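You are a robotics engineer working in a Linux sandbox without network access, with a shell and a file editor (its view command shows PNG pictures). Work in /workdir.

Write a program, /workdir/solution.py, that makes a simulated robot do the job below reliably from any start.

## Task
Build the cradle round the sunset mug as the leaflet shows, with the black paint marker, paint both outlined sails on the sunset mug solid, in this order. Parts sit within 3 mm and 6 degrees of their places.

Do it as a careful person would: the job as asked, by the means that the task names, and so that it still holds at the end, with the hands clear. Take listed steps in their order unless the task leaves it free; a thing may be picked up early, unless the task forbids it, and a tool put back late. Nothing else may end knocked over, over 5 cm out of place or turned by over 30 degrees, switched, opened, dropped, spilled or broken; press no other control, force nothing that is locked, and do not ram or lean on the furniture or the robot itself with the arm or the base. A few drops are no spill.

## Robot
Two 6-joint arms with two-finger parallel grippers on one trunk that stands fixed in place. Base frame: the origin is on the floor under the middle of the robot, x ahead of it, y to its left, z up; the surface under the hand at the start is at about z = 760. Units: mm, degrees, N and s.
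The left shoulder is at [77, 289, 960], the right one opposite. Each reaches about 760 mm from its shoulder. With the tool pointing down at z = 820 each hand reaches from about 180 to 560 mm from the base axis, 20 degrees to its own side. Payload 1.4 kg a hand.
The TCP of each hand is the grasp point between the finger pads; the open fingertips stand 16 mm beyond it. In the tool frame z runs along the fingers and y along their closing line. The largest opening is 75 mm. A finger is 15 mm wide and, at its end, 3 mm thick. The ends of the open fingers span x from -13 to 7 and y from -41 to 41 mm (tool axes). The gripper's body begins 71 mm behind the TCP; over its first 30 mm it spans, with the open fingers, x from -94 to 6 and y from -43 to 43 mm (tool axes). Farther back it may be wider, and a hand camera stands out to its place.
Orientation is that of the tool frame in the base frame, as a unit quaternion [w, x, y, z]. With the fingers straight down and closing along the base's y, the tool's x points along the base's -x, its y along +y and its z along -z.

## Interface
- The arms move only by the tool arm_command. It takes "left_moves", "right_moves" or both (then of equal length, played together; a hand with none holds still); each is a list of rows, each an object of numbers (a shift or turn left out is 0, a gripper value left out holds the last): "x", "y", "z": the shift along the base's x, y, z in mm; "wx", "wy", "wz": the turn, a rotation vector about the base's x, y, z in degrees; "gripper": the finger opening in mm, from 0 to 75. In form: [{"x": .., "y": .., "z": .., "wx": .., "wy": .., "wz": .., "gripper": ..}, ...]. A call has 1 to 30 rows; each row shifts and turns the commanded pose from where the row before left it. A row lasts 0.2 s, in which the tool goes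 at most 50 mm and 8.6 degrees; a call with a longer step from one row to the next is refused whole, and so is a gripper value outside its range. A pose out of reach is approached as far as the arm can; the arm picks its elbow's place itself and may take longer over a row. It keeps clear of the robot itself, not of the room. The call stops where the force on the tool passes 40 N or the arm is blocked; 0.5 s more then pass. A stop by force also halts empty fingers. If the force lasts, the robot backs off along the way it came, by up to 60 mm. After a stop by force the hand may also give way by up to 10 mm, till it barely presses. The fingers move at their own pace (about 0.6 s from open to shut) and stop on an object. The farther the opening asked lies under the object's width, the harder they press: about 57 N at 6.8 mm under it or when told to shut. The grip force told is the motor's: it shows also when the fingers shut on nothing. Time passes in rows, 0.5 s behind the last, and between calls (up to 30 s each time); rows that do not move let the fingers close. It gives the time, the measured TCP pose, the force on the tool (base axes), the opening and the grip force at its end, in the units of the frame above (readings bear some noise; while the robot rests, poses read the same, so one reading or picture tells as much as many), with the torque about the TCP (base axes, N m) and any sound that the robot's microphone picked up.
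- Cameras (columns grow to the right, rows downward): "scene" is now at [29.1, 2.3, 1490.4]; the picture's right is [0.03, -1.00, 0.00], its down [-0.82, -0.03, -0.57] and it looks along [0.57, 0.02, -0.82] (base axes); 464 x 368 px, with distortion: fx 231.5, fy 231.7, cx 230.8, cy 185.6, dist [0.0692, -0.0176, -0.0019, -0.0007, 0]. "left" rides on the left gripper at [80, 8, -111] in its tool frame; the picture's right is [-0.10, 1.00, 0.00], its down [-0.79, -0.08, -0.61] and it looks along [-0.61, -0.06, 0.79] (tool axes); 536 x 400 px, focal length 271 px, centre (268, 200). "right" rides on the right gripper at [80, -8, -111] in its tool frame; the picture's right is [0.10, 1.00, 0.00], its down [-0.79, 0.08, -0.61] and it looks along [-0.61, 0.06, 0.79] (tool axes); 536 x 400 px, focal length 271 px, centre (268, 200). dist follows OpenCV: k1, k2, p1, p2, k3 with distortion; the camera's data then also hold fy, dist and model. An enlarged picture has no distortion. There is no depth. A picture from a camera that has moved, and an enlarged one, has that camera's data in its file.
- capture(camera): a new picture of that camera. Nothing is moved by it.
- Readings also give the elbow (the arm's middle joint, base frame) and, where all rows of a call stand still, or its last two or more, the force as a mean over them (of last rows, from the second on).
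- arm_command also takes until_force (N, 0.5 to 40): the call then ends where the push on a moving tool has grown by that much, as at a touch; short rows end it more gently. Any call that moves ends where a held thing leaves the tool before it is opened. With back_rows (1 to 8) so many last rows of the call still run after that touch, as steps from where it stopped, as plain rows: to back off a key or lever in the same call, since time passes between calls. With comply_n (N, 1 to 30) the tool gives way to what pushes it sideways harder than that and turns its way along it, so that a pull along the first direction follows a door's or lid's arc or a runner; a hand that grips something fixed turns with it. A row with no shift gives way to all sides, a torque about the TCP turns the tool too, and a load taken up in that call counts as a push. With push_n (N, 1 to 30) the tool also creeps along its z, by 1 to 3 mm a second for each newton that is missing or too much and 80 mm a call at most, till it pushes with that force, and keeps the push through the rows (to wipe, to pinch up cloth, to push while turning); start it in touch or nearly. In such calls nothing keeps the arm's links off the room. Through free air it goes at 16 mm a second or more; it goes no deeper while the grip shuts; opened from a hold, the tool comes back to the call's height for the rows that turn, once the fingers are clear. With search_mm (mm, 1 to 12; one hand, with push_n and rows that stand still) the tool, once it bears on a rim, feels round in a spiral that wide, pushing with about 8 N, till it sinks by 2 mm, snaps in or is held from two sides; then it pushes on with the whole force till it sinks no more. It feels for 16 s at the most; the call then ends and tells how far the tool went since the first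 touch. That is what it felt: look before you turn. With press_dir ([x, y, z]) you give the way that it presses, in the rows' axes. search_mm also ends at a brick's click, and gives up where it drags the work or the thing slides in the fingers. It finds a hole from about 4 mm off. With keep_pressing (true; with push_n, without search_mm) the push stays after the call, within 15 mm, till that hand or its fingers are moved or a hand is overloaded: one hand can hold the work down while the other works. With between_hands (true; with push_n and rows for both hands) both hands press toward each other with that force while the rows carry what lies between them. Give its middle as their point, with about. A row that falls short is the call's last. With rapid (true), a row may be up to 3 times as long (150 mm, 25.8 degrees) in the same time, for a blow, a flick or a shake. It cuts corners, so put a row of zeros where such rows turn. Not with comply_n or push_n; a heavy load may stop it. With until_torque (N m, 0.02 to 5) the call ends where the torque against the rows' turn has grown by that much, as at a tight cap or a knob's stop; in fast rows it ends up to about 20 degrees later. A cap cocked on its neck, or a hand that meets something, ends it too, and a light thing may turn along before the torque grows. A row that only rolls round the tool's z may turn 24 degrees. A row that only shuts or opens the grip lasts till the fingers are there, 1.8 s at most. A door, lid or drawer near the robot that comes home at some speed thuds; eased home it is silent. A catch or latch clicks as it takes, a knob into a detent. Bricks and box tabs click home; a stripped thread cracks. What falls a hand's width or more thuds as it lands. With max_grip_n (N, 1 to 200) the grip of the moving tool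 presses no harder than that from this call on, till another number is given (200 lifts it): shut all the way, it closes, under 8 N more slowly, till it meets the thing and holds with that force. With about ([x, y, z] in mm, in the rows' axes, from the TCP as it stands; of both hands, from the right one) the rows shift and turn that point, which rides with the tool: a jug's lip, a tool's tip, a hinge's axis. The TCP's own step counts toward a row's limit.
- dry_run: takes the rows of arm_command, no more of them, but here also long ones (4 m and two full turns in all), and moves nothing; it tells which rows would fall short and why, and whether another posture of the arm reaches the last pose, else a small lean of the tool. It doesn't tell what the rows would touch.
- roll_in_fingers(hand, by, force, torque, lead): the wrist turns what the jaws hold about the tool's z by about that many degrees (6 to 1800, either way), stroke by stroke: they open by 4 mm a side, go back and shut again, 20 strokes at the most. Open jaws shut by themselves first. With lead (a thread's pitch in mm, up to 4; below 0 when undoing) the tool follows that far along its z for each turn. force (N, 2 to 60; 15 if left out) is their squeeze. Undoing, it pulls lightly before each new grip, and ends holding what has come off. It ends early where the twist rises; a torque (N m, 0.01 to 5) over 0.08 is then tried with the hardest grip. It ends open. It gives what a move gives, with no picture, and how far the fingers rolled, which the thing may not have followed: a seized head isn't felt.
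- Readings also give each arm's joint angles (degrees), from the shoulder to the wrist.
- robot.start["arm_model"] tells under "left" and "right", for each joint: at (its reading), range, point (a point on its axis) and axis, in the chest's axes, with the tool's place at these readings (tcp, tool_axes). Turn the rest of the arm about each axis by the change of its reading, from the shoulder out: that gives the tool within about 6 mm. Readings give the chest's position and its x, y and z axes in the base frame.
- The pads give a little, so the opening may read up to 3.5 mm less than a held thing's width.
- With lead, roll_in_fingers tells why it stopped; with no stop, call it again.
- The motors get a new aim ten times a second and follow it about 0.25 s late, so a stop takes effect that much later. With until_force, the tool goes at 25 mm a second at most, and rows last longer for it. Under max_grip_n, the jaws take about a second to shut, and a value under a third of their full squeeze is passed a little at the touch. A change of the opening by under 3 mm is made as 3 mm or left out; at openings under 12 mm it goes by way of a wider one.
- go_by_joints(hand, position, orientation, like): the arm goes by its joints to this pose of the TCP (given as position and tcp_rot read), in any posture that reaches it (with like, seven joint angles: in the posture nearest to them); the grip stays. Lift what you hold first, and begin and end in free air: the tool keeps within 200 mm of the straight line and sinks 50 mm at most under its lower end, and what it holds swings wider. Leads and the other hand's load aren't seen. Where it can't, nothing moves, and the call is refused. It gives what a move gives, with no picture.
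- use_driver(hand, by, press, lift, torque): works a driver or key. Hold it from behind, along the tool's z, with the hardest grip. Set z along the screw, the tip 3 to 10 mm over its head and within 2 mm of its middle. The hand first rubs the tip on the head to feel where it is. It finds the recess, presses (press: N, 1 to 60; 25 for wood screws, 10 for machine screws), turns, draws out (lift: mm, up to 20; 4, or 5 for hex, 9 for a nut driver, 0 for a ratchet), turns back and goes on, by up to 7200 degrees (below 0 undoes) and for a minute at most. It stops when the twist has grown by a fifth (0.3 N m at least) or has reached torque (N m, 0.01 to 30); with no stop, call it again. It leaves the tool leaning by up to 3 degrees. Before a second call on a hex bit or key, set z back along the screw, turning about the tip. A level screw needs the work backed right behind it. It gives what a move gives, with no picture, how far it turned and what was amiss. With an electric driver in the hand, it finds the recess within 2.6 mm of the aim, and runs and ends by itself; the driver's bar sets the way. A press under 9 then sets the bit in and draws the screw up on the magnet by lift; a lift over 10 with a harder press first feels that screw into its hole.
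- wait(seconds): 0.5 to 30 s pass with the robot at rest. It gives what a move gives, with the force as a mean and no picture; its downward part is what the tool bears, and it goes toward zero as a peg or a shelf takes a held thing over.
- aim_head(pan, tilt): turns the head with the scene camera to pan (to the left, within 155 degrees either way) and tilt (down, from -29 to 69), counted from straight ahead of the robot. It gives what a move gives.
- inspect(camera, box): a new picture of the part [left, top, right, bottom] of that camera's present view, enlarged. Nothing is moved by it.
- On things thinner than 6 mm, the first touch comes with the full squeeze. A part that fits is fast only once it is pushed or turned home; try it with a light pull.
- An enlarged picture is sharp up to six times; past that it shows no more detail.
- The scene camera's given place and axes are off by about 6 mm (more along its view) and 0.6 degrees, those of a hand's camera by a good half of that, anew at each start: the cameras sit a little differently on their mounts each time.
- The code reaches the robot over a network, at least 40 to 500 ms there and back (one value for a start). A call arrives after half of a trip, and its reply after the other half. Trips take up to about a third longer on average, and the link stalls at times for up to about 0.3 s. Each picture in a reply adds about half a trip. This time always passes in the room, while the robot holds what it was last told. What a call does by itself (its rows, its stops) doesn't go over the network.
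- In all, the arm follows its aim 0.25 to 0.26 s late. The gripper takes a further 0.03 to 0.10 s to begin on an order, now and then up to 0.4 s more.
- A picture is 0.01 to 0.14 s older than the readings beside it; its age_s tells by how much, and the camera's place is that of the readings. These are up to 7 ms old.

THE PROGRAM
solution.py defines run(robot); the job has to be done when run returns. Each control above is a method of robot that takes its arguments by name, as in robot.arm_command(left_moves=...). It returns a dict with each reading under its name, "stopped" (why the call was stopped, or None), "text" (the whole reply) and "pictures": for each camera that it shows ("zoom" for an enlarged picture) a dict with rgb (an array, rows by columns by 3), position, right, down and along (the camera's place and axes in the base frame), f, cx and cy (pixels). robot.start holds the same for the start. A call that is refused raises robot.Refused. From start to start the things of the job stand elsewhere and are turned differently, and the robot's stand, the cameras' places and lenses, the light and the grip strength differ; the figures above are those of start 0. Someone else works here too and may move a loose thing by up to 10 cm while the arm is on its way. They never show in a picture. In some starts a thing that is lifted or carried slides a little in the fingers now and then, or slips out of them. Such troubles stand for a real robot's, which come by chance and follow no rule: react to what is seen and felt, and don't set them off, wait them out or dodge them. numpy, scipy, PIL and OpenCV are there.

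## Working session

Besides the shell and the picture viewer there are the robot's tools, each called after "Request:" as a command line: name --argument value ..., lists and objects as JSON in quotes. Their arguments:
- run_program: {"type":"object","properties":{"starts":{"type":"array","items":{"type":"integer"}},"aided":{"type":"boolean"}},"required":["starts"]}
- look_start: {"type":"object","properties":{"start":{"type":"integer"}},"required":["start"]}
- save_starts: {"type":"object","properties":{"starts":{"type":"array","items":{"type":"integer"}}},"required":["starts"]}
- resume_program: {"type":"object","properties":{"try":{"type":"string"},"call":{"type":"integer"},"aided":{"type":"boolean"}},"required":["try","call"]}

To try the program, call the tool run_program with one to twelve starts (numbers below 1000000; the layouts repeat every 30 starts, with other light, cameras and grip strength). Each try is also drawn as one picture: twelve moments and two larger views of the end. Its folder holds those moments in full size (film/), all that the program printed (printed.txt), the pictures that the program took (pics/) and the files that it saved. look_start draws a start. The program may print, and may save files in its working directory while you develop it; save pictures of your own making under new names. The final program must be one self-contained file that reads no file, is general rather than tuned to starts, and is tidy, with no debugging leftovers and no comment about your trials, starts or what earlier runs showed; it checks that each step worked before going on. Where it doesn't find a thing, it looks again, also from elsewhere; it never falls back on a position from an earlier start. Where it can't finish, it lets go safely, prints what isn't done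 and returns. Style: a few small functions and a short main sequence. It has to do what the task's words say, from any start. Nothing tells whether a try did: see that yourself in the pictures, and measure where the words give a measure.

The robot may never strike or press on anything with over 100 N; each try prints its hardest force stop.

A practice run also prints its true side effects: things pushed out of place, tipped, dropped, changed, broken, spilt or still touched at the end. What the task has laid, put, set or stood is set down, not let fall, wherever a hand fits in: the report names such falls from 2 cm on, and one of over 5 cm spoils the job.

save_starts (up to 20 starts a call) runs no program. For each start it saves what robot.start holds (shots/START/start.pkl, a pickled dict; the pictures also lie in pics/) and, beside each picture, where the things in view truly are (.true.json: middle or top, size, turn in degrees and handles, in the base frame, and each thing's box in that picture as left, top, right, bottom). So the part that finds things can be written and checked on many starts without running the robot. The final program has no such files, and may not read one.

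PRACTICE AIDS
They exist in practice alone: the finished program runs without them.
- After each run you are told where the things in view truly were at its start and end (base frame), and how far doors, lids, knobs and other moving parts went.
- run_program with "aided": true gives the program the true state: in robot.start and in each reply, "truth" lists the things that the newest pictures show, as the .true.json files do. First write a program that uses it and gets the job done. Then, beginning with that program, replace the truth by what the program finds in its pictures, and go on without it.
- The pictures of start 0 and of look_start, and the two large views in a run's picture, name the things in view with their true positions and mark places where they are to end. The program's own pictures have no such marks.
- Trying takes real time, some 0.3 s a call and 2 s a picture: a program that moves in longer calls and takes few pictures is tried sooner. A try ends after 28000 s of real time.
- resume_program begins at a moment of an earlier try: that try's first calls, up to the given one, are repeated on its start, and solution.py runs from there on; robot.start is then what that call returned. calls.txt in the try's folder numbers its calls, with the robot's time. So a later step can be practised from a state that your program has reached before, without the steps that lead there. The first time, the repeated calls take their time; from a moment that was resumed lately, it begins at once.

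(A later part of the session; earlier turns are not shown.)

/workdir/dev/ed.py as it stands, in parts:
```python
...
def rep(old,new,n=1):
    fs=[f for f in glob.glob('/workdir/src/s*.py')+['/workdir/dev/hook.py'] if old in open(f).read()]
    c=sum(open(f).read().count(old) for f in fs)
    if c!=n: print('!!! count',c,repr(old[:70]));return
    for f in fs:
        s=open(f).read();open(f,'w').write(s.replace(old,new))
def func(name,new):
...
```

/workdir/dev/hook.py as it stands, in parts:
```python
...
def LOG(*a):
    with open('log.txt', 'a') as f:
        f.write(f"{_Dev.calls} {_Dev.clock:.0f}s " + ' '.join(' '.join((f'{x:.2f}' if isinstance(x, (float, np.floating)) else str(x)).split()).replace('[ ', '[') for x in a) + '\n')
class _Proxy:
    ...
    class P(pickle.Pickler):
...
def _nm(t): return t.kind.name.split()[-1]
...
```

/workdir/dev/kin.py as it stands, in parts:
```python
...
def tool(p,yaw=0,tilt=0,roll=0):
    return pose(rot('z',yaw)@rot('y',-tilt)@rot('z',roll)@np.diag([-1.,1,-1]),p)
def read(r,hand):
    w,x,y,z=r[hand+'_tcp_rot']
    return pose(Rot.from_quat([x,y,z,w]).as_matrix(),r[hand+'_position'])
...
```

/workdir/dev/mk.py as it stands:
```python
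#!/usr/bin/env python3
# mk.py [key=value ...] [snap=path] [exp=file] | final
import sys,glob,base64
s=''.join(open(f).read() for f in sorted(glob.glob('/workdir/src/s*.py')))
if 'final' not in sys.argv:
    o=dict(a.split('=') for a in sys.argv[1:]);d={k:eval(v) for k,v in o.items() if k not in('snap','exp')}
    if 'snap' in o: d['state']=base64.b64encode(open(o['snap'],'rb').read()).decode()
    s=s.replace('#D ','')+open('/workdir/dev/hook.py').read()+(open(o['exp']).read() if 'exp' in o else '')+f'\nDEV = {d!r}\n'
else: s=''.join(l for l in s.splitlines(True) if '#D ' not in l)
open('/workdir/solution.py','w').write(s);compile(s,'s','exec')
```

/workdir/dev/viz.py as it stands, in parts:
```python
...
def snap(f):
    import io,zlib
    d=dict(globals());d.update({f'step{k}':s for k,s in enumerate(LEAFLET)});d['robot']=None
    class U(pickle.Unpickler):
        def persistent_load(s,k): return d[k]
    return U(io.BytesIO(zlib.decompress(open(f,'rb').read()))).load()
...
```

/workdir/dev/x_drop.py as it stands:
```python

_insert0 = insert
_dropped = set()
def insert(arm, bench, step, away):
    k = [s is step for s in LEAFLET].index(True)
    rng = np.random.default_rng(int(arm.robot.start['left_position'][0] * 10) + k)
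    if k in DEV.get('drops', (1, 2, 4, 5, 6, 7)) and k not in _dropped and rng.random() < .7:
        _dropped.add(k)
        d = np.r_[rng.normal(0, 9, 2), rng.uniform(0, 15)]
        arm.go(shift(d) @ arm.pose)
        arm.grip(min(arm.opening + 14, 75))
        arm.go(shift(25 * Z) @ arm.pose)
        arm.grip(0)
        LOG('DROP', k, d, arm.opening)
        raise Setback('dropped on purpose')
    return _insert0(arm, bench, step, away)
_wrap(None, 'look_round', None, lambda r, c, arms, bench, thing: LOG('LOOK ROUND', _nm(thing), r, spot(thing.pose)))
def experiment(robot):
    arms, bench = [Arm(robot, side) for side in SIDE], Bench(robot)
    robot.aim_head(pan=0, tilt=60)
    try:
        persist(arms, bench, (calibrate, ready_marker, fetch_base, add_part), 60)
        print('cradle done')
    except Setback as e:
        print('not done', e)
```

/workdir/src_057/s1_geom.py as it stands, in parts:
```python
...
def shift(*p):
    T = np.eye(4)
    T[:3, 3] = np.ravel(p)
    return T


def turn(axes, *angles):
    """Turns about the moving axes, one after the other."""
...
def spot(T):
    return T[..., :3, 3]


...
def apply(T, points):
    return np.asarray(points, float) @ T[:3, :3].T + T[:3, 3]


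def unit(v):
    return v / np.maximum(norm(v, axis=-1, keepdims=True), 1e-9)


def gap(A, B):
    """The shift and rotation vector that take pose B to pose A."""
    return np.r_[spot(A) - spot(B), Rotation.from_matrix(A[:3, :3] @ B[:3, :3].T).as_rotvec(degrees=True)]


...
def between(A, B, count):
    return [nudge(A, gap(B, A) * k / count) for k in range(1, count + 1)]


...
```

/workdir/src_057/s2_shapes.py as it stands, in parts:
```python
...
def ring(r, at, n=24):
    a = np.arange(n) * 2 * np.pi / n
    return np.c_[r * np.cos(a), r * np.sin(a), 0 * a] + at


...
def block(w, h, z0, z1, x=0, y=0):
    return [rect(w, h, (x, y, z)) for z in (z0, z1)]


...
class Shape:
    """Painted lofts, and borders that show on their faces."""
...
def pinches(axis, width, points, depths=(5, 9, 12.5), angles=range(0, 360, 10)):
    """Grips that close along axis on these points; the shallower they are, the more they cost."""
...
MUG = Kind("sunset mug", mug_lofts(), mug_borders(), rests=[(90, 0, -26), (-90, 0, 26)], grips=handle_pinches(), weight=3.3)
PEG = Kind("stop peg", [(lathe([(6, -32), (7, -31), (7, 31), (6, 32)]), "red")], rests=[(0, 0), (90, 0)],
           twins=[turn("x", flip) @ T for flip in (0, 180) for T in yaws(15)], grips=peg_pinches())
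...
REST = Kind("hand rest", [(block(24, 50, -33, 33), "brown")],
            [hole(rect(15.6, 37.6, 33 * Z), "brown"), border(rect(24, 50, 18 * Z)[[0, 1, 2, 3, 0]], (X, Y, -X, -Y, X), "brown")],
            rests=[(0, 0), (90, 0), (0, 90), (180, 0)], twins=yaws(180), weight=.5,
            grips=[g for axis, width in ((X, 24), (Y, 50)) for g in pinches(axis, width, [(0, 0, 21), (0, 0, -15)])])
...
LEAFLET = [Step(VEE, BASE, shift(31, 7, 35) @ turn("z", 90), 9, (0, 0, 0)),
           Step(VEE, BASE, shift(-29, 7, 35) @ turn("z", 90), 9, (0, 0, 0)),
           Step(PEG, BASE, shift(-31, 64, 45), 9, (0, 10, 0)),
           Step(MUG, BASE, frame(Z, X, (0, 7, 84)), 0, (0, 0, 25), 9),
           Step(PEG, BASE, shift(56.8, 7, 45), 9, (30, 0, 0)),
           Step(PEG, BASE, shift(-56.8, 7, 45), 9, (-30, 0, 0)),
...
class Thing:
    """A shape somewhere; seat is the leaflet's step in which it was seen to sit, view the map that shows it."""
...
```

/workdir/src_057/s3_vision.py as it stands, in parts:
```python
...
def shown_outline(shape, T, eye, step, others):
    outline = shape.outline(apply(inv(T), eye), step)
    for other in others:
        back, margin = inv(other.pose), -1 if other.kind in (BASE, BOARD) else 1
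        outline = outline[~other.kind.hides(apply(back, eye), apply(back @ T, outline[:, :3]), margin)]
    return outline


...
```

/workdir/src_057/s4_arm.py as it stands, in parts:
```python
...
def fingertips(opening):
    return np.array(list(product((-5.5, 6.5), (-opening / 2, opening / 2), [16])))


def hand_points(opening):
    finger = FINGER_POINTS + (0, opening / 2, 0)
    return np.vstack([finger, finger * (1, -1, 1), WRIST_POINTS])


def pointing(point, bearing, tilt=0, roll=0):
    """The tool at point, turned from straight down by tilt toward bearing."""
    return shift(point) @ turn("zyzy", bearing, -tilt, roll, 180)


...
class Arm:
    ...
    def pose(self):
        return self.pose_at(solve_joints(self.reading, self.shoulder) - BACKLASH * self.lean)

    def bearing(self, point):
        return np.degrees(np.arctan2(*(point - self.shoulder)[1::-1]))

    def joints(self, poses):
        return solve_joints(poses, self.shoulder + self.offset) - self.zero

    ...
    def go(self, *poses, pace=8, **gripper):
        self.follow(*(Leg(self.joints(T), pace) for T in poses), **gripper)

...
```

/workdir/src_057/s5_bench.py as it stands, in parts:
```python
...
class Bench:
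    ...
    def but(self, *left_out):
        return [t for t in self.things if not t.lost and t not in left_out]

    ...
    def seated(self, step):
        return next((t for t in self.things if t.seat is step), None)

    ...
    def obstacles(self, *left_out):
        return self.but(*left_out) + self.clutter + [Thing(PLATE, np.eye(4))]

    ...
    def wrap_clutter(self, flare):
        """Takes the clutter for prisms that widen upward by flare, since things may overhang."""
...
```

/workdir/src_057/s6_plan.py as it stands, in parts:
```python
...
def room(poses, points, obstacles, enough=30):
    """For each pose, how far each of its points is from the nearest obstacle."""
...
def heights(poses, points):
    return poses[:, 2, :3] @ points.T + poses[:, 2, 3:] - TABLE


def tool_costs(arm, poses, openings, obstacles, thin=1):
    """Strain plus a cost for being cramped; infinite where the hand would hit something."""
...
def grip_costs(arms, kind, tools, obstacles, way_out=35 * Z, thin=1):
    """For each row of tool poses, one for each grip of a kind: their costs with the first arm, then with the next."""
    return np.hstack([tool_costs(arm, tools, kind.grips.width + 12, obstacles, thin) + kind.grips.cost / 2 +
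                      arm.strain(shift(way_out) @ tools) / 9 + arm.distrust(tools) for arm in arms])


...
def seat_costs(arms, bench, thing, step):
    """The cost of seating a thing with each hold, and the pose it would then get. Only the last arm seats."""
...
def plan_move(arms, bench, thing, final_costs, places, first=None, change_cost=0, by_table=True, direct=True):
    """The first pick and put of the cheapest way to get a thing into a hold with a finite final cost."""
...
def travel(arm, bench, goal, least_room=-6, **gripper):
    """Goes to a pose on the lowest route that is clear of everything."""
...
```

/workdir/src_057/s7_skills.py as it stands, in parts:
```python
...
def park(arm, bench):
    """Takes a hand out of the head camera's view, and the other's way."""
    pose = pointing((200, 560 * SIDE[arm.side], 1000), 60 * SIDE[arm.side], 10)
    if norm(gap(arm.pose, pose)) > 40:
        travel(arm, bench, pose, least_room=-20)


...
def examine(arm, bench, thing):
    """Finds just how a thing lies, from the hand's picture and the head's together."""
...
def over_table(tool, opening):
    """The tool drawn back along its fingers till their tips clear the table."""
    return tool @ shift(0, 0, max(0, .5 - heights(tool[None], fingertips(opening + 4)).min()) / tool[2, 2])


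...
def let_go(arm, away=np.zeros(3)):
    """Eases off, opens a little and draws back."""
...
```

```bash
cd /workdir/dev && cat load.py; python - <<'E'
import cv2,numpy as np
fs=['221/v0590_map','277/v0429_map','284/v0544_map']
ims=[cv2.resize(cv2.imread(f'/workdir/runs/057_start{f}.jpg'),None,fx=.62,fy=.62,interpolation=cv2.INTER_AREA) for f in fs]
fs=['221/v0593_exrest','277/v0414_mug','284/v0534_expeg']
i2=[cv2.imread(f'/workdir/runs/057_start{f}.jpg') for f in fs]
print(ims[0].shape,i2[0].shape)
cv2.imwrite('/workdir/pics/m.png',np.vstack([np.hstack([a,cv2.resize(b,(536,a.shape[0]))]) for a,b in zip(ims,i2)]))
E
sed -n '/^388/,/^431/p' ../runs/057_start277/log.txt | cut -c1-200
```

```text
import glob as _g
for _f in sorted(_g.glob('/workdir/src/s*.py'))+['/workdir/dev/viz.py']: exec(compile(open(_f).read(),_f,'exec'))
def loadpic(f):
    import json
    f=f.replace('.png','');p=json.load(open(f+'.json'));p['rgb']=cv2.imread(f+'.png')[...,::-1].copy();return p
(400, 744, 3) (400, 536, 3)
388 840s examined mug [-0.1 -0. 0.1 0.8 0.2 -0.5] off [3. 2.1 1.4] zero [0.1 -0.1 -0.1 -0.3 0.2 0.5]
388 840s PICK mug left cost 17.08 w 9 gc 8.41 final False [649. -30.6 801. ] tilt 37.63 at [78. 8. -6.] q [-24. 70. 48. 25. 6. -29.] put [330. 0. 800.9]
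391 846s refit mug 0.82 764 [0.5 -1.2 -0.5 -0.1 -0.1 -0.2]
392 852s miss [1.6 0.7 2.1] over 4.42 F [-8.7, 3.1, 1.4]
395 856s grasped 8.10 [0.3 0.7 5.7 0.1 -0.6 0.2]
397 858s refit mug 0.85 830 [-2.6 1.4 4.9 -2.5 1. -1.6]
398 865s STOPPED stopped in row 18 (left hand): the held thing left the tool; the commanded pose is now the measured one
398 865s SETBACK the left arm stopped in row 18 (left hand): the held thing left the tool; the commanded pose is now the measured one
409 876s survey lost: [] base [395.9 -263.5 94.2]
411 888s examined mug [-0.5 -0.1 0.4 1.8 -0.7 -0.6] off [3.1 -0.2 0.3] zero [0.1 -0.1 -0.1 -0.3 0.2 0.5]
411 888s PICK mug left cost 10.39 w 9 gc 0.83 final False [527.7 -33. 801.4] tilt 21.46 at [76. 9. -4.] q [-28. 66. 49. 44. -3. -3.] put [330. 0. 800.9]
414 894s refit mug 0.83 721 [0.1 -2.3 0.2 -0. 0.1 0.1]
415 900s miss [1.9 -1.9 9.7] over 0.00 F [-14.2, 8.0, 4.0]
416 904s miss [-1.5 2.1 9.8] over 0.00 F [-8.1, 3.6, 4.3]
417 908s miss [0.8 0. 10.2] over 0.00 F [-9.0, 3.8, 2.8]
418 912s miss [-0.7 0.5 9.9] over 0.00 F [-8.7, 3.7, 3.8]
418 912s opening 24.60 of 9 error 4.52
421 919s SETBACK the fingers missed the sunset mug
429 924s survey lost: [] base [395.9 -263.5 94.2]
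431 937s examined mug [-0.4 -0.2 0.5 1.2 -0.5 -0.6] off [2.7 -0.4 0.5] zero [0.1 -0.1 -0.1 -0.3 0.2 0.5]
```

View /workdir/pics/m.png

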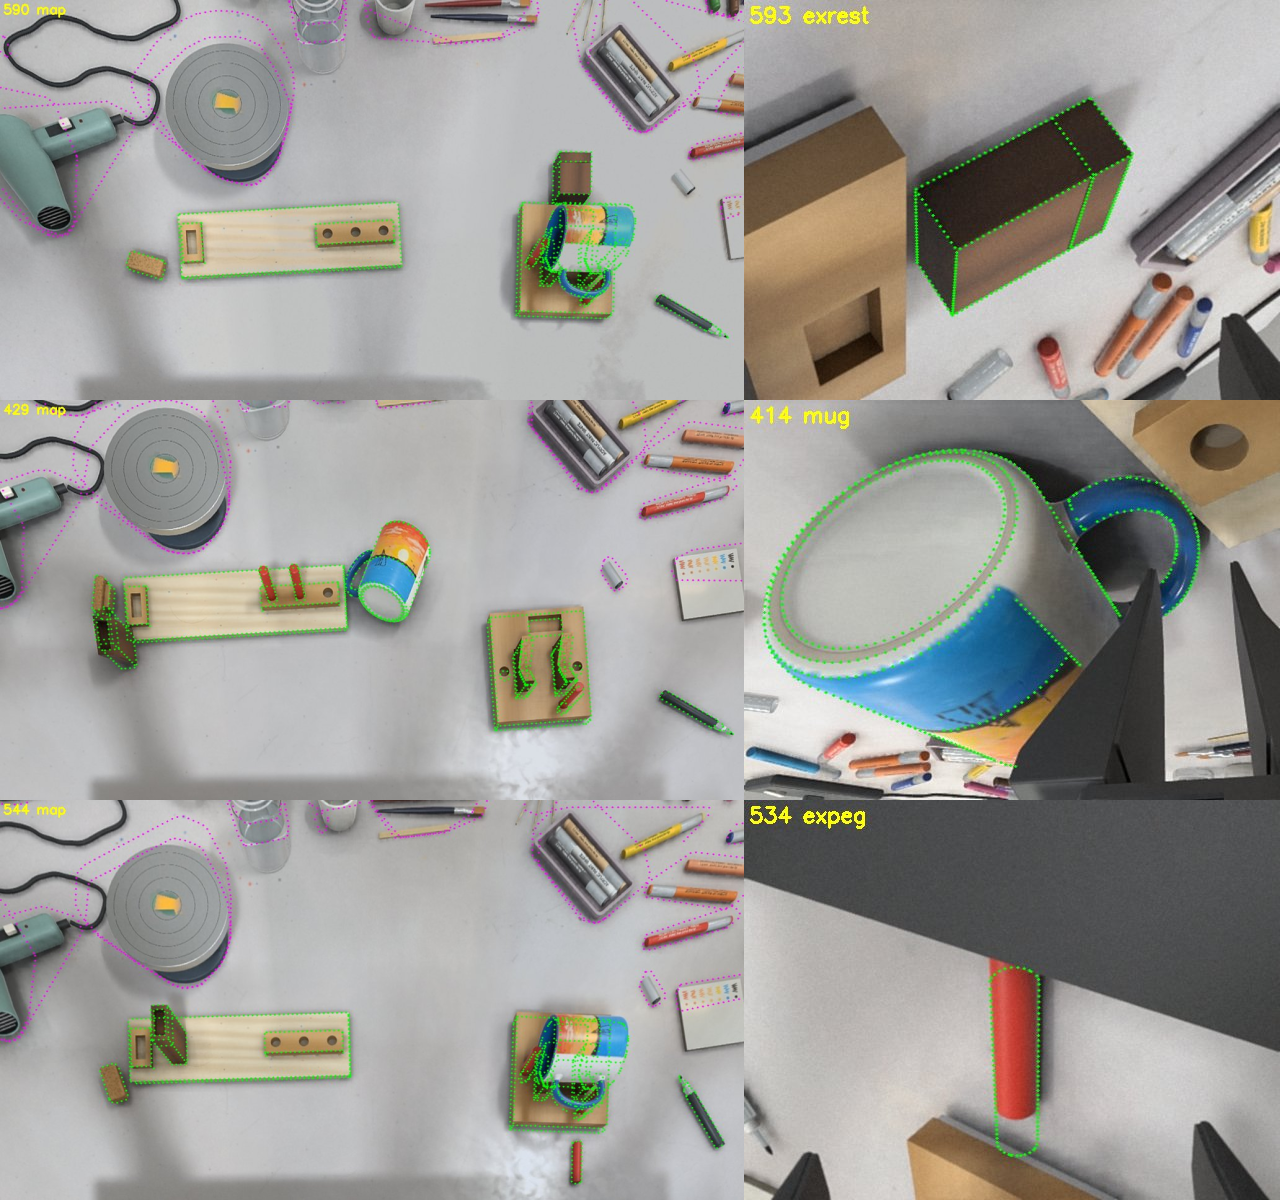

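```bash
cd /workdir/dev && cat viz.py | head -60; cat t88.py | head -30; ls ../runs/057_start221/snap05[89]* ../runs/057_start277/snap04[23]* ../runs/057_start284/snap05[34]*
```

```text
import pickle,time
np.set_printoptions(precision=2,suppress=True,linewidth=200)
def draw(view,things,scale=1,others=(),col=(0,255,0)):
    im=cv2.resize((view.image*190).clip(0,255).astype(np.uint8),None,fx=scale,fy=scale,interpolation=cv2.INTER_CUBIC)
    for t in things:
        P=shown_outline(t.kind,t.pose,view.eye,4/scale*norm(apply(t.pose,t.kind.corners.mean(0))-view.eye)/view.f,[o for o in others if o is not t])[:,:3]
        for u in (view.project(apply(t.pose,P))+.5)*scale-.5:
            if abs(u).max()<5000: cv2.circle(im,tuple((u*16).round().astype(int).tolist()),10,col if hasattr(t.kind,'name') else (255,0,255),-1,cv2.LINE_AA,4)
    return im
def sheet(ims,cols,name='/workdir/pics/m.png',scale=1):
    h=max(i.shape[0] for i in ims);w=max(i.shape[1] for i in ims)
    o=np.zeros((h*((len(ims)+cols-1)//cols),w*cols,3),np.uint8)
    for k,i in enumerate(ims): o[k//cols*h:k//cols*h+i.shape[0],k%cols*w:k%cols*w+i.shape[1]]=i
    cv2.imwrite(name,cv2.resize(o[...,::-1],None,fx=scale,fy=scale,interpolation=cv2.INTER_AREA))
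PC=dict(dusky=(90,60,90),pink=(255,170,170),pale=(255,255,170),amber=(230,160,40),brown=(120,60,20),red=(255,0,0),sunset=(255,0,200),blue=(0,80,255),black=(60,60,60),white=(255,255,255))
def labels(v):
    L=np.dstack([v.paint(p) for p in PC]+[np.full(v.image.shape[:2],.4)]);return np.array(list(PC.values())+[(0,200,0)],np.uint8)[L.argmax(2)]
def snap(f):
    import io,zlib
    d=dict(globals());d.update({f'step{k}':s for k,s in enumerate(LEAFLET)});d['robot']=None
    class U(pickle.Unpickler):
        def persistent_load(s,k): return d[k]
    return U(io.BytesIO(zlib.decompress(open(f,'rb').read()))).load()
def picat(run,n):
    import glob
    return loadpic(glob.glob(f'/workdir/runs/{run}/pics/{n+1:03d}_*.png')[0])
def picat(run,n):
    import glob
    d=f'/workdir/runs/{run}';C=[int(l.split()[0]) for l in open(d+'/calls.txt') if l.split()[-1] in('inspect','capture')]
    F=sorted(glob.glob(d+'/pics/*.png'),key=lambda f:int(f.split('/')[-1].split('_')[0]))
    return loadpic(F[C.index(n)-len(C)])
def case(run,n):
    "the refit whose picture is call n"
    arms,b,c,(arm,thing,a,k)=snap(f'/workdir/runs/{run}/snap{n-1:04d}r.pkl');pic=picat(run,n)
    arm.look=lambda *a:picture_view(pic,arm.pose@arm.camera,arm.lens)
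    others=b.but(thing)+arm.hiders()+([Thing(arm.held.kind,arm.pose@arm.held.pose)] if arm.held and arm.held.kind is not thing.kind else [])
    if len(a)==3: a=((4, 1.5, 3, 7, 7, 7) if thing.kind is MUG else a[0],a[2])
    if len(a)==2 and np.ndim(a[1])==0: a=a[:1]
    return arm,b,thing,a,k,others
def hitpic(kind,T,v,others):
    im=(v.image*190).clip(0,255).astype(np.uint8);pixel=norm(spot(T)-v.eye)/v.f
    L=shown_outline(kind,T,v.eye,4*pixel,others);L=L[v.inside(v.project(apply(T,L[:,:3])))];uv=v.project(apply(T,L[:,:3]))
    n=unit(v.project(apply(T,L[:,:3]+.1*L[:,3:6]))-uv)[:,::-1]*(1,-1);r=max(3,round(kind.slop/pixel));off,st=edges_across(v,uv,n,r,kind.edge_paints,L[:,6])
    h=(st*np.exp(-.5*(off/r*4)**2)).sum(1)>.1
    for u,k in zip(uv,h): cv2.circle(im,tuple((u*16).round().astype(int).tolist()),12,(0,255,0) if k else (255,0,255),-1,cv2.LINE_AA,4)
    cv2.putText(im,f'{h.mean():.2f}',(5,22),0,.7,(255,255,0),2);return im
def mapat(run,n):
    c=[int(l.split()[0]) for l in open(f'/workdir/runs/{run}/log.txt') if ' survey ' in l and int(l.split()[0])<=n][-1]
    return table_map([picture_view(picat(run,k)) for k in range(c-5,c+1)])
def specs(args):
    for a in args:
        if ':' in a:
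            r,ns=a.split(':');r=r.split('/')
            for n in ns.split(','): yield f'{int(r[0]):03d}_start{r[1]}',int(n)
def excase(name):
    f,png,pose,ff,c,p=pickle.load(open(f'/workdir/dev/cases/{name}','rb'))
    arms,b,_,(arm,t)=snap(f);b.view=View(cv2.imdecode(png,1)/150,pose,ff,c)
    return arm,b,t,picture_view(p,arm.pose@arm.camera,arm.lens)
def surveys(run):
    C=[(int(l.split()[0]),l.split()[-1]) for l in open(f'/workdir/runs/{run}/calls.txt')]
exec(open('load.py').read())
S=pickle.load(open('/workdir/shots/0/start.pkl','rb'));side='right'
R=shift(S[side+'_position']);R[:3,:3]=Rotation.from_quat(np.roll(S[side+'_tcp_rot'],-1)).as_matrix()
cam=inv(R)@picture_view(S['pictures'][side]).pose
for n in (23,29,33,37,39):
    p=picat('055_start210',n);T=picture_view(p).pose@inv(cam)
    print(n,p['position'],spot(T),'z',T[:3,2],'x',T[:3,0],solve_joints(T,np.array([60,-300,960])).round(),heights(T[None],WRIST_POINTS).min().round(),room(T[None],hand_points(12),[Thing(PLATE,np.eye(4))],200).min().round())
../runs/057_start221/snap0583.pkl
../runs/057_start221/snap0593e.pkl
../runs/057_start221/snap0595.pkl
../runs/057_start277/snap0422.pkl
../runs/057_start277/snap0431e.pkl
../runs/057_start277/snap0432.pkl
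../runs/057_start284/snap0534e.pkl
../runs/057_start284/snap0537.pkl
```

```bash
cd /workdir/dev && cat > t94.py <<'E'
exec(open('load.py').read())
for f,kind in (('221/snap0595',REST),('277/snap0432',MUG),('284/snap0537',PEG)):
    arms,b,_,_=snap(f'/workdir/runs/057_start{f}.pkl')
    t=[t for t in b.things if t.kind is kind and not t.seat][0]
    step=next(s for s in LEAFLET if not b.seated(s))
    print(f,gap(t.pose,np.eye(4)),t.lost)
    g=kind.grips
    for nm,obs in (('all',b.obstacles(t)),('none',[])):
        p=grip_costs(arms,kind,(t.pose@kind.twins)[:,None]@g.pick,obs);n=len(g.pick)
        print(' picks',nm,np.isfinite(p[:,:n]).sum(),np.isfinite(p[:,n:]).sum(),p.min())
    fc,pl=seat_costs(arms,b,t,step);print(' finals',np.isfinite(fc).sum(),fc.min())
    t0=time.time();P=plan_move(arms,b,t,fc,pl);print(' plan',P.cost,P.arm.side,time.time()-t0)
E
python t94.py
```

```text
221/snap0595 [ 542.86 -316.15  772.93    0.75   89.6    -0.15] False
 picks all 0 0 inf
 picks none 0 58 0.16465736333009034
 finals 30 4.504704653673377
 plan inf left 2.4212701320648193
277/snap0432 [527.99 -32.77 801.39  63.15  66.51  34.04] False
 picks all 0 0 inf
 picks none 57 10 3.8439569557425957
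 finals 252 2.521109027156096
 plan inf left 0.4131157398223877
284/snap0537 [ 253.25 -326.51  767.14   70.03   68.73   68.24] False
 picks all 0 0 inf
 picks none 46 155 0.6375144121101841
 finals 9 6.6325342133991905
 plan inf left 0.9430837631225586
```

```bash
cd /workdir/runs && for d in 04[3-9]_* 05*; do if [ -f $d/log.txt ]; then awk -v d=$d '/PICK/{p=$4" "$5" "$13} /STOPPED/{print d, p, $1, substr($0,index($0,"):"),40)}' $d/log.txt; else grep -H "left the tool" $d/printed.txt 2>/dev/null | cut -c1-80; fi; done; ls -d 04[3-9]_* 05* | wc -l; cat 04[3-9]_*/printed.txt 05[0-6]*/printed.txt | grep "Trying" | sed 's/row [0-9]*/row/' | sort | uniq -c | sort -rn
```

```text
043_start34 pad left False 756 ): the force on the tool passed its limi
043_start53 rest right True 579 ): the held thing left the tool; the com
048_start77 rest left False 472 ): the held thing left the tool; the com
048_start87 block right True 105 ): the held thing left the tool; the com
049_start135/printed.txt:Trying again: the right arm stopped in row 6 (right han
053_start200 marker right False 112 ): the held thing left the tool; the com
053_start200 marker right False 149 ): the held thing left the tool; the com
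053_start200 marker right False 186 ): the held thing left the tool; the com
055_start212/printed.txt:Trying again: the left arm stopped in row 3 (left hand)
057_start277 mug left False 398 ): the held thing left the tool; the com
89
     52 Trying again: the sunset mug is not where it was
     48 Trying again: no cradle base in sight
     19 Trying again: no way to take hold of the cork pad
     12 Trying again: no way to take hold of the sunset mug
     10 Trying again: the vee block is not where it was
      9 Trying again: the fingers missed the cork pad
      9 Trying again: no sunset mug in sight
      6 Trying again: the right arm stopped in row (right hand): the held thing left the tool; the commanded pose is now the measured one
      6 Trying again: the fingers missed the cradle base
      5 Trying again: the fingers missed the vee block
      5 Trying again: the cork pad is not where it was
      4 Trying again: the hand rest is not seen where it should be
      4 Trying again: the cork pad is not seen where it should be
      4 Trying again: the black paint marker is not seen where it should be
      3 Trying again: the ware board is not seen where it should be
      3 Trying again: the fingers missed the black paint marker
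      3 Trying again: the cradle base is not where it was
      2 Trying again: the vee block does not sit right
      2 Trying again: the left arm stopped in row (left hand): the held thing left the tool; the commanded pose is now the measured one
      2 Trying again: the cork pad sits askew in the fingers
      2 Trying again: the cork pad does not sit right
      1 Trying again: the sunset mug sits askew in the fingers
      1 Trying again: the sunset mug does not sit right
      1 Trying again: the stop peg does not sit right
      1 Trying again: the right arm stopped in row (right hand): the force on the tool passed its limit at 40 N (the readings are from after the stop); the commanded pose is now the measured one
      1 Trying again: the left arm stopped in row (left hand): the force on the tool passed its limit at 40 N (the readings are from after the stop); the commanded pose is now the measured one
      1 Trying again: the fingers missed the sunset mug
      1 Trying again: the cradle base is not seen where it should be
```

```bash
cd /workdir/dev && cat ed.py; cat > e58.py <<'E'
from ed import rep
rep('''def raised(arm, joints, height):''','''def over_table(tool, opening):
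    """The tool drawn back along its fingers till their tips clear the table."""
    return tool @ shift(0, 0, max(0, .5 - heights(tool[None], fingertips(opening + 4)).min()) / tool[2, 2])


def slides(arms, thing, obstacles):
    """Clear shifts of a thing along its own axes, each with the cost of gripping it afterwards."""
    kind, poses = thing.kind, thing.pose @ thing.kind.twins
    for way, length in product([w for w in ring(1, 0) if abs(w @ poses[:, :3, :3]).max() > .98], (35, 70, 105, 140)):
        free = room(np.array(between(thing.pose, shift(length * way) @ thing.pose, 8)), kind.points, obstacles).min(1)
        if free.min() > min(free[0], 5) - .5 > -2.5:
            picks = grip_costs(arms, kind, (shift(length * way) @ poses)[:, None] @ kind.grips.pick, obstacles)
            yield picks.min() + length / 30, length * way


def shoves(arms, bench, thing):
    """Ways to slide a thing with shut fingers: the cost, the arm, the pose it starts from and the shift."""
    middle, obstacles = spot(thing.pose), bench.obstacles(thing)
    for (cost, slide), arm, tilt, roll in product(slides(arms, thing, obstacles), arms, (0, 20, 40), range(-90, 91, 45)):
        start = shift(2 * Z) @ over_table(pointing(middle, arm.bearing(middle), tilt, roll) @ shift(-10 * Z), 0)
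        while room(start[None], hand_points(0), [thing]).min() < 7:
            start = shift(-4 * unit(slide)) @ start
        cramped = tool_costs(arm, np.array([start, *between(start, shift(slide) @ start, 6)]), 0, obstacles).max()
        yield cost + cramped + norm(spot(start) - middle) / 10, arm, start, slide


def raised(arm, joints, height):''')
rep('''def over_table(tool, opening):
    """The tool drawn back along its fingers till their tips clear the table."""
    return tool @ shift(0, 0, max(0, .5 - heights(tool[None], fingertips(opening + 4)).min()) / tool[2, 2])


def grasp(''','def grasp(')
rep('''def take(arms, bench, thing, plan_for):''','''def shove(arms, bench, thing):
    """Slides a thing that no grip reaches to where one does, if there is a way."""
    cost, arm, start, slide = min(shoves(arms, bench, thing), key=lambda way: way[0], default=[np.inf] * 4)
    #D LOG('SHOVE', _nm(thing), cost, slide)
    if np.isfinite(cost):
        park(arms[arm is arms[0]], bench)
        examine(arm, bench, thing)
        travel(arm, bench, shift(20 * Z) @ start, gripper=0)
        arm.go(start, *between(start, shift(slide + 12 * unit(slide)) @ start, 3), pace=5)
        thing.pose = shift(slide) @ thing.pose
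        let_go(arm, -20 * unit(slide))


def take(arms, bench, thing, plan_for):''')
rep('''        bench.wrap_clutter(max(bench.flare - .025, .3))  # less margin each time, till the roomiest grip will do
''','''        if bench.flare > .3:
            bench.wrap_clutter(bench.flare - .025)  # less margin each time, till the roomiest grip will do
        else:
            shove(arms, bench, thing)
''')
E
PYTHONPATH=. python e58.py; grep -n "def between" -A6 ../src/s1_geom.py; grep -n PLATE ../src/*.py
cat > t95.py <<'E'
exec(open('load.py').read())
for f,kind in (('221/snap0595',REST),('277/snap0432',MUG),('284/snap0537',PEG)):
    arms,b,_,_=snap(f'/workdir/runs/057_start{f}.pkl')
    t=[t for t in b.things if t.kind is kind and not t.seat][0]
    print(f,spot(t.pose),t.pose[:3,2])
    for c,s in slides(arms,t,b.obstacles(t)): print('  ',round(c,1),s)
    t0=time.time();L=sorted(shoves(arms,b,t),key=lambda w:w[0]);print(time.time()-t0)
    for c,a,s,sl in L[:4]: print(round(c,1),a.side,spot(s),s[:3,2],s[:3,0],sl,a.joints(s).round())
E
python t95.py
```

```text
import glob
def rep(old,new,n=1):
    fs=[f for f in glob.glob('/workdir/src/s*.py')+['/workdir/dev/hook.py'] if old in open(f).read()]
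    c=sum(open(f).read().count(old) for f in fs)
    if c!=n: print('!!! count',c,repr(old[:70]));return
    for f in fs:
        s=open(f).read();open(f,'w').write(s.replace(old,new))
def func(name,new):
    "replace a top-level def/class or a method (name 'Class.m') by new text"
    import ast
    for f in glob.glob('/workdir/src/s*.py'):
        s=open(f).read();body=ast.parse(s).body;n=None
        for part in name.split('.'):
            n=next((x for x in body if getattr(x,'name',0)==part),None)
            if not n: break
            body=n.body
        if n:
            L=s.split('\n');L[n.lineno-1:n.end_lineno+(0 if new else 2-name.count('.'))]=new.strip('\n').split('\n') if new else [];open(f,'w').write('\n'.join(L));return
    print('!!! no',name)
78:def between(A, B, count):
79-    return [nudge(A, gap(B, A) * k / count) for k in range(1, count + 1)]
80-
81-
82-def yaws(step):
83-    return np.array([turn("z", a) for a in np.arange(0, 360, step)])
84-
../src/s2_shapes.py:238:PLATE = Shape([(block(380, 900, 785, 878), "black")])
../src/s5_bench.py:58:        return self.but(*left_out) + self.clutter + [Thing(PLATE, np.eye(4))]
221/snap0595 [ 542.86 -316.15  772.93] [ 1.   -0.01  0.01]
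   2.3 [35.  0.  0.]
   3.0 [70.  0.  0.]
   4.2 [105.   0.   0.]
   6.0 [140.   0.   0.]
   inf [ 0. 35.  0.]
   inf [ 0. 70.  0.]
   3.7 [  0. 105.   0.]
   4.8 [  0. 140.   0.]
   inf [ -0. -35.   0.]
   3.0 [ -0. -70.   0.]
   3.8 [  -0. -105.    0.]
   5.0 [  -0. -140.    0.]
1.5596542358398438
7.4 right [ 542.86 -276.15  784.93] [ 0.  0. -1.] [-0.03 -1.   -0.  ] [ -0. -70.   0.] [  6.  61.  59.  62.  -1. -83.]
8.0 right [ 542.86 -356.15  784.93] [-0. -0. -1.] [ 0.03  1.   -0.  ] [  0. 105.   0.] [-13.  63.  54.  64.  -1.  77.]
8.2 right [ 542.86 -276.15  784.93] [ 0.  0. -1.] [-0.03 -1.   -0.  ] [  -0. -105.    0.] [  6.  61.  59.  62.  -1. -83.]
8.9 right [ 542.86 -260.15  784.93] [-0. -0. -1.] [ 0.03  1.   -0.  ] [ -0. -70.   0.] [-2. 59. 62. 60. -1. 88.]
277/snap0432 [527.99 -32.77 801.39] [ 0.93 -0.37  0.  ]
   3.1 [ 30.31 -17.5    0.  ]
   6.5 [ 60.62 -35.     0.  ]
   14.8 [ 90.93 -52.5    0.  ]
   31.7 [121.24 -70.     0.  ]
   3.2 [33.81 -9.06  0.  ]
   6.6 [ 67.61 -18.12   0.  ]
   17.5 [101.42 -27.18   0.  ]
   35.0 [135.23 -36.23   0.  ]
3.6499829292297363
9.7 right [467.06 -18.93 812.79] [ 0.3   0.17 -0.94] [-0.23 -0.94 -0.24] [33.81 -9.06  0.  ] [ 38.  49.  75.  39.  -3. -38.]
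10.0 right [469.59  -2.46 812.79] [ 0.3   0.17 -0.94] [-0.23 -0.94 -0.24] [ 30.31 -17.5    0.  ] [ 39.  52.  70.  41.  -4. -37.]
10.0 right [469.59  -2.46 812.79] [ 0.3   0.17 -0.94] [ 0.5  -0.87 -0.  ] [ 30.31 -17.5    0.  ] [ 42.  47.  82.  35.  -4. -80.]
10.2 right [463.2  -17.9  812.79] [ 0.3   0.17 -0.94] [ 0.5  -0.87 -0.  ] [33.81 -9.06  0.  ] [ 41.  44.  87.  32.  -4. -81.]
284/snap0537 [ 253.25 -326.51  767.14] [ 1.   -0.02 -0.01]
   5.4 [ 0. 35.  0.]
   6.2 [ 0. 70.  0.]
   inf [  0. 105.   0.]
   5.6 [  0. 140.   0.]
   inf [-35.   0.   0.]
   inf [-70.   0.   0.]
   inf [-105.    0.    0.]
   inf [-140.    0.    0.]
   inf [ -0. -35.   0.]
   3.4 [ -0. -70.   0.]
   4.2 [  -0. -105.    0.]
   5.3 [  -0. -140.    0.]
2.2044975757598877
inf left [ 253.25 -346.51  779.14] [-0. -0. -1.] [ 0.96  0.29 -0.  ] [ 0. 35.  0.] [-76.  84.  14.  82.  -1.  86.]
inf left [ 253.25 -350.51  779.14] [-0. -0. -1.] [ 0.47  0.88 -0.  ] [ 0. 35.  0.] [-75.  85.  14.  81.  -1.  42.]
inf left [ 253.25 -350.51  779.14] [ 0. -0. -1.] [-0.29  0.96 -0.  ] [ 0. 35.  0.] [-72.  85.  14.  81.  -1.  -1.]
inf left [ 253.25 -346.51  779.14] [ 0. -0. -1.] [-0.88  0.47 -0.  ] [ 0. 35.  0.] [-70.  85.  14.  81.  -1. -43.]
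```

```bash
cd /workdir/dev && cat > t96.py <<'E'
exec(open('load.py').read())
arms,b,_,_=snap(f'/workdir/runs/057_start284/snap0537.pkl')
t=[t for t in b.things if t.kind is PEG and not t.seat][0];arm=arms[1];m=spot(t.pose);obs=b.obstacles(t)
for tilt in (-20,-10,0,10,20):
  for side in (-25,0,25):
    print(tilt,side,[ (tool_costs(arm,np.array([shift(0,y,2)@over_table(shift(m)@turn('x',side)@pointing((0,0,0),arm.bearing(m),tilt,roll)@shift(-10*Z),0) for y in (20,-15,-50)]),0,obs)).max().round(1).item() for roll in (-105,-90,-70,-45,0,45,70,90,105)])
g=pinches(Z,64,[(0,0,0)],[11],[0])
print(np.array([tool_costs(arm,t.pose@PEG.twins@x.pick,76,obs).min() for x in g]))
E
python t96.py
```

```text
-20 -25 [inf, inf, inf, inf, inf, inf, inf, inf, inf]
-20 0 [inf, inf, inf, inf, inf, inf, inf, inf, inf]
-20 25 [2.9, inf, inf, inf, inf, inf, inf, inf, inf]
-10 -25 [inf, inf, inf, inf, inf, inf, inf, inf, inf]
-10 0 [inf, 1.3, inf, inf, inf, inf, inf, inf, 2.5]
-10 25 [inf, 1.2, 2.5, inf, inf, inf, inf, inf, inf]
0 -25 [inf, inf, inf, inf, inf, inf, inf, inf, inf]
0 0 [inf, inf, inf, inf, inf, inf, inf, inf, inf]
0 25 [inf, inf, 1.2, 1.2, inf, inf, inf, inf, inf]
10 -25 [inf, inf, inf, inf, inf, inf, inf, inf, inf]
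10 0 [inf, inf, inf, inf, inf, inf, inf, inf, inf]
10 25 [inf, inf, inf, inf, inf, inf, inf, inf, inf]
20 -25 [inf, inf, inf, inf, inf, inf, inf, inf, inf]
20 0 [inf, inf, inf, inf, inf, inf, inf, inf, inf]
20 25 [inf, inf, inf, inf, inf, inf, inf, inf, inf]
[inf inf]
```

```bash
cd /workdir/dev && cat > e59.py <<'E'
from ed import rep, func
func('slides','''def slides(arms, thing, obstacles):
    """Clear shifts of a thing along its own axes after which it can be gripped, with their costs."""
    kind, poses = thing.kind, thing.pose @ thing.kind.twins
    for way, length in product([w for w in ring(1, 0) if abs(w @ poses[:, :3, :3]).max() > .98], (35, 70, 105, 140)):
        free = room(np.array(between(thing.pose, shift(length * way) @ thing.pose, 8)), kind.points, obstacles).min(1)
        cost = grip_costs(arms, kind, (shift(length * way) @ poses)[:, None] @ kind.grips.pick, obstacles).min()
        if np.isfinite(cost) and free.min() > min(free[0], 5) - .5 > -2.5:
            yield cost + length / 30, length * way
''')
func('shoves','''def shoves(arms, bench, thing):
    """Ways to slide a thing with shut fingers: the cost, the arm, the pose it starts from and the shift."""
    middle, obstacles = spot(thing.pose), bench.obstacles(thing)
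    leans = list(product((0, 90), (-25, -10, 0, 20, 40), range(-90, 91, 45)))
    for (cost, slide), arm, (swing, tilt, roll) in product(slides(arms, thing, obstacles), arms, leans):
        start = shift(2 * Z) @ over_table(pointing(middle, arm.bearing(middle) + swing, tilt, roll - swing) @ shift(-10 * Z), 0)
        while room(start[None], hand_points(0), [thing]).min() < 7:
            start = shift(-4 * unit(slide)) @ start
        cramped = tool_costs(arm, np.array([start, *between(start, shift(slide) @ start, 6)]), 0, obstacles).max()
        yield cost + cramped + norm(spot(start) - middle) / 10, arm, start, slide
''')
rep('''PLATE = Shape([(block(380, 900, 785, 878), "black")])
''','')
rep('''        return apply(self.pose, self.kind.corners)

''','''        return apply(self.pose, self.kind.corners)


PLATE = Thing(Shape([(block(380, 900, 785, 878), "black")]), np.eye(4))  # on which the arms stand

''')
rep('self.clutter + [Thing(PLATE, np.eye(4))]','self.clutter + [PLATE]')
rep('''    shown = np.array([len(shown_outline(thing.kind, thing.pose, spot(T @ arm.camera), 3, bench.but(thing))) for T in poses])''',
'''    shown = np.array([len(shown_outline(thing.kind, thing.pose, eye, 3, bench.but(thing) + [PLATE])) for eye in spot(poses @ arm.camera)])''')
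E
PYTHONPATH=. python e59.py; tail -8 ../src/s2_shapes.py; head -5 ../src/s3_vision.py; python t95.py | grep -v "^   "; python mk.py setbacks=9 until=3500 exp=x_drop.py drops="()" snap=../runs/057_start277/snap0432.pkl; sed -n 430,436p ../runs/057_start277/calls.txt; ls ../runs/057_start277/snap04[5-9]?.pkl ../runs/057_start221/snap06[2-6]?.pkl ../runs/057_start284/snap06[0-5]?.pkl
```

```text
    @property
    def corners(self):
        return apply(self.pose, self.kind.corners)


PLATE = Thing(Shape([(block(380, 900, 785, 878), "black")]), np.eye(4))  # on which the arms stand


# ---------------------------------------------------------------- pictures

# Each paint's range of hue, of saturation and of brightness, all from the logarithms of the colours.
PAINTS = {"pale": ((52, 85), (.09, .29), (-1, 9)), "amber": ((51.5, 68), (.3, .75), (-9, 9)),
          "brown": ((28, 51.5), (.17, .68), (-9, -.15)), "dusky": ((-15, 75), (.06, .68), (-9, -.55)),
221/snap0595 [ 542.86 -316.15  772.93] [ 1.   -0.01  0.01]
3.2698965072631836
7.4 right [ 542.86 -276.15  784.93] [ 0.  0. -1.] [-0.03 -1.   -0.  ] [ -0. -70.   0.] [  6.  61.  59.  62.  -1. -83.]
7.4 right [ 542.86 -276.15  784.93] [ 0.  0. -1.] [-0.03 -1.   -0.  ] [ -0. -70.   0.] [  6.  61.  59.  62.  -1. -83.]
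7.6 right [ 542.91 -274.41  784.78] [-0.01 -0.17 -0.98] [-0.03 -0.98  0.17] [ -0. -70.   0.] [ 10.  64.  55.  65. -11. -80.]
8.0 right [ 542.86 -356.15  784.93] [-0. -0. -1.] [ 0.03  1.   -0.  ] [  0. 105.   0.] [-13.  63.  54.  64.  -1.  77.]
277/snap0432 [527.99 -32.77 801.39] [ 0.93 -0.37  0.  ]
14.786147832870483
9.7 right [467.06 -18.93 812.79] [ 0.3   0.17 -0.94] [-0.23 -0.94 -0.24] [33.81 -9.06  0.  ] [ 38.  49.  75.  39.  -3. -38.]
10.0 right [469.59  -2.46 812.79] [ 0.3   0.17 -0.94] [-0.23 -0.94 -0.24] [ 30.31 -17.5    0.  ] [ 39.  52.  70.  41.  -4. -37.]
10.0 right [469.59  -2.46 812.79] [ 0.3   0.17 -0.94] [ 0.5  -0.87 -0.  ] [ 30.31 -17.5    0.  ] [ 42.  47.  82.  35.  -4. -80.]
10.2 right [463.2  -17.9  812.79] [ 0.3   0.17 -0.94] [ 0.5  -0.87 -0.  ] [33.81 -9.06  0.  ] [ 41.  44.  87.  32.  -4. -81.]
284/snap0537 [ 253.25 -326.51  767.14] [ 1.   -0.02 -0.01]
3.634544610977173
8.8 right [ 254.97 -294.74  778.99] [-0.17  0.02 -0.98] [ 0.14  0.99 -0.  ] [ -0. -70.   0.] [-11.  12. 145.  31.   1.  89.]
9.0 right [ 254.97 -294.74  778.99] [-0.17  0.02 -0.98] [ 0.14  0.99 -0.  ] [  -0. -105.    0.] [-11.  12. 145.  31.   1.  89.]
9.6 right [ 252.74 -354.19  779.35] [ 0.05  0.34 -0.94] [-0.61  0.75  0.24] [ 0. 35.  0.] [-35.  21. 138.  28.  19.  18.]
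10.6 right [ 254.97 -350.74  778.99] [-0.17  0.02 -0.98] [ 0.14  0.99 -0.  ] [ 0. 35.  0.] [-25.  15. 141.  32.  -2.  75.]
430 937.3 s arm_command
431 937.4 s inspect
432 945.0 s arm_command
433 945.1 s capture
434 945.2 s inspect
435 945.4 s inspect
436 945.6 s inspect
../runs/057_start221/snap0631.pkl
../runs/057_start221/snap0643.pkl
../runs/057_start221/snap0655.pkl
../runs/057_start221/snap0667.pkl
../runs/057_start277/snap0452.pkl
../runs/057_start277/snap0462.pkl
../runs/057_start277/snap0472.pkl
../runs/057_start277/snap0482.pkl
../runs/057_start277/snap0492.pkl
../runs/057_start284/snap0617.pkl
../runs/057_start284/snap0637.pkl
../runs/057_start284/snap0657.pkl
```

```bash
cd /workdir/dev && sed -i 's/^    robot.aim_head(pan=0, tilt=60)$/    robot.aim_head(pan=0, tilt=60); bench.flare = DEV.get("flare", bench.flare)/' x_drop.py && python mk.py setbacks=5 until=1400 flare=.29 exp=x_drop.py drops="()" snap=../runs/057_start277/snap0432.pkl; ls -la ../solution.py
```

```text
-rw-r--r-- 1 agent agent 148578 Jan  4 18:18 ../solution.py
```

Request:
resume_program --try "057_start277" --call 432

```text
start 277: the program ran to its end; ended at 1401 s after 190 calls; force stops 0; side effects: none; picture: runs/058_start277/film.png
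truly, at the start (base frame, mm): vee block middle [476.0, 230.0, 792.0], turned -87.0 degrees; vee block middle [528.0, 233.0, 792.0], turned -87.0 degrees; stop peg middle [506.0, 154.0, 802.0], turned -87.0 degrees; stop peg middle [508.0, 110.0, 802.0], turned -87.0 degrees; stop peg middle [511.0, 66.0, 802.0], turned -87.0 degrees; hand rest middle [426.0, 386.0, 799.0], turned -92.0 degrees; cork pad middle [509.0, 418.0, 773.0], turned -95.0 degrees; sunset mug middle [640.0, -15.0, 792.0], turned -83.0 degrees; black paint marker middle [477.0, -72.0, 766.0], turned 152.0 degrees; small ware board middle [503.0, 214.0, 770.0], turned -87.0 degrees; wheel head middle [665.0, 300.0, 816.0], turned to -0.0 degrees (shut 0.0, open 360.0); banding wheel middle [665.0, 300.0, 780.0], turned -90.0 degrees; cradle base middle [625.0, -205.0, 771.0], turned -90.0 degrees
truly, at the end (base frame, mm): vee block middle [386.0, -233.0, 795.0], turned -176.0 degrees; vee block middle [390.0, -292.0, 795.0], turned -176.0 degrees; stop peg middle [506.0, 154.0, 802.0], turned -87.0 degrees; stop peg middle [385.0, -207.0, 805.0], turned 16.0 degrees; stop peg middle [333.0, -298.0, 805.0], turned 100.0 degrees; hand rest middle [425.0, 386.0, 799.0], turned -91.0 degrees; cork pad middle [509.0, 418.0, 773.0], turned -95.0 degrees; sunset mug middle [367.0, -265.0, 844.0], turned 4.0 degrees; black paint marker middle [324.0, -515.0, 766.0], turned -30.0 degrees; small ware board middle [503.0, 214.0, 770.0], turned -87.0 degrees; wheel head middle [665.0, 300.0, 816.0], turned to -0.0 degrees (shut 0.0, open 360.0); banding wheel middle [665.0, 300.0, 780.0], turned -90.0 degrees; brush water jar middle [805.0, 165.0, 808.0], turned -90.0 degrees; test tile middle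 [530.0, -540.0, 763.0], turned -82.0 degrees; sponge middle [510.0, -700.0, 776.0]; mixing cup middle [860.0, 50.0, 781.0], turned -90.0 degrees
truly, parts that move: wheel head turns from 0 (shut) to 360 (open) degrees: -0 at the start, -0 to -0 on the way, -0 at the end; hair dryer switch slides from 0 (shut) to 16 (open) mm: -0 at the start, -0 to -0 on the way, -0 at the end
Trying again: no way to take hold of the sunset mug
ABORT time
clock 1401.2 calls 622
```

```bash
cd /workdir/dev && grep -v "refit\|insert" ../runs/058_start277/log.txt | head -16 | cut -c1-200; python mk.py setbacks=5 until=1520 flare=.29 exp=x_drop.py drops="()" snap=../runs/057_start284/snap0537.pkl
```

```text
440 946s survey lost: [] base [395.9 -263.5 94.2]
442 959s examined mug [-0.4 -0.2 0.4 1.2 -0.5 -0.7] off [3.1 -0.1 0.5] zero [0.1 -0.1 -0.1 -0.3 0.2 0.5]
442 959s SHOVE mug 9.76 [33.8 -9.1 0. ]
445 987s examined mug [-0. -0. 0.1 0.1 -0.4 0.7] off [-3.5 -6.1 -1.3] zero [0.3 -0.2 0.1 -2.6 0.3 1.4]
450 1006s SETBACK no way to take hold of the sunset mug
460 1014s survey lost: [] base [395.9 -263.6 94.2]
462 1027s examined mug [-0.1 -0.2 0.2 0.5 0. -0.6] off [4.1 0.6 0.3] zero [0.1 -0.1 -0.1 -0.3 0.2 0.5]
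462 1027s PICK mug left cost 10.78 w 9 gc 2.62 final False [564.8 -38.6 801.2] tilt 28.59 at [76. 9. -5.] q [-27. 64. 55. 32. 0. -11.] put [330. 0. 800.9]
466 1038s miss [1.3 0.8 1.7] over 2.39 F [-13.7, 5.5, 2.6]
469 1042s grasped 9.00 [0.5 -0. 3.1 -0.1 -0.4 0. ]
486 1070s survey lost: [] base [395.8 -263.5 94.2]
488 1082s examined mug [-0.2 -0.2 0.3 0.4 -0.5 0.1] off [-3. -6.9 -1.2] zero [0.3 -0.2 0.1 -2.6 0.3 1.4]
488 1082s PICK mug right cost 3.08 w 9 gc 0.16 final True [327.8 2.4 801.2] tilt 15.19 at [76. 10. -3.] q [60. 65. 55. 68. -14. -86.] put [388.8 -264. 844. ]
495 1101s miss [-2.8 4.1 3.4] over 0.02 F [-1.4, -0.3, 4.1]
496 1106s miss [-0.7 1.8 1.7] over 0.02 F [-3.3, -3.4, 3.8]
497 1110s miss [-0.1 0. 1.5] over 0.02 F [1.2, 2.4, 2.7]
```

Request:
resume_program --try "057_start284" --call 537

```text
start 284: the program ran to its end; ended at 1521 s after 133 calls; force stops 0; side effects: none; picture: runs/059_start284/film.png
truly, at the start (base frame, mm): vee block middle [410.0, 229.0, 792.0], turned -89.0 degrees; vee block middle [462.0, 230.0, 792.0], turned -89.0 degrees; stop peg middle [437.0, 151.0, 802.0], turned -89.0 degrees; stop peg middle [438.0, 107.0, 802.0], turned -89.0 degrees; stop peg middle [439.0, 63.0, 802.0], turned -89.0 degrees; hand rest middle [435.0, 306.0, 803.0], turned -89.0 degrees; cork pad middle [378.0, 407.0, 771.0], turned 108.0 degrees; sunset mug middle [590.0, -15.0, 792.0], turned -83.0 degrees; black paint marker middle [481.0, -124.0, 766.0], turned 146.0 degrees; small ware board middle [436.0, 211.0, 770.0], turned -89.0 degrees; wheel head middle [615.0, 300.0, 816.0], turned to -0.0 degrees (shut 0.0, open 360.0); banding wheel middle [615.0, 300.0, 780.0], turned -90.0 degrees; cradle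 base middle [575.0, -205.0, 771.0], turned -90.0 degrees
truly, at the end (base frame, mm): vee block middle [384.0, -261.0, 795.0], turned 177.0 degrees; vee block middle [381.0, -321.0, 795.0], turned -3.0 degrees; stop peg middle [386.0, -235.0, 805.0], turned -104.0 degrees; stop peg middle [325.0, -321.0, 805.0], turned -144.0 degrees; stop peg middle [381.0, -349.0, 805.0], turned -169.0 degrees; hand rest middle [290.0, -1.0, 793.0], turned 150.0 degrees; cork pad middle [378.0, 407.0, 771.0], turned 108.0 degrees; sunset mug middle [361.0, -289.0, 844.0], turned -3.0 degrees; black paint marker middle [324.0, -518.0, 766.0], turned 119.0 degrees; hair dryer middle [553.0, 555.0, 789.0], turned -152.0 degrees; test tile middle [480.0, -540.0, 763.0], turned -82.0 degrees; hair dryer switch middle [598.0, 546.0, 805.0], slid to -0.0 (shut 0.0, open 16.0); sponge middle [460.0, -700.0, 776.0]; cradle base middle [390.0, -293.0, 771.0], turned -3.0 degrees; cap of the black marker middle [518.0, -441.0, 766.0], turned -62.0 degrees; small ware board middle [436.0, 211.0, 770.0], turned -89.0 degrees
truly, parts that move: wheel head turns from 0 (shut) to 360 (open) degrees: -0 at the start, -0 to -0 on the way, -0 at the end; hair dryer switch slides from 0 (shut) to 16 (open) mm: -0 at the start, -0 to -0 on the way, -0 at the end
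Trying again: no way to take hold of the stop peg
ABORT time
clock 1521.1 calls 670
```

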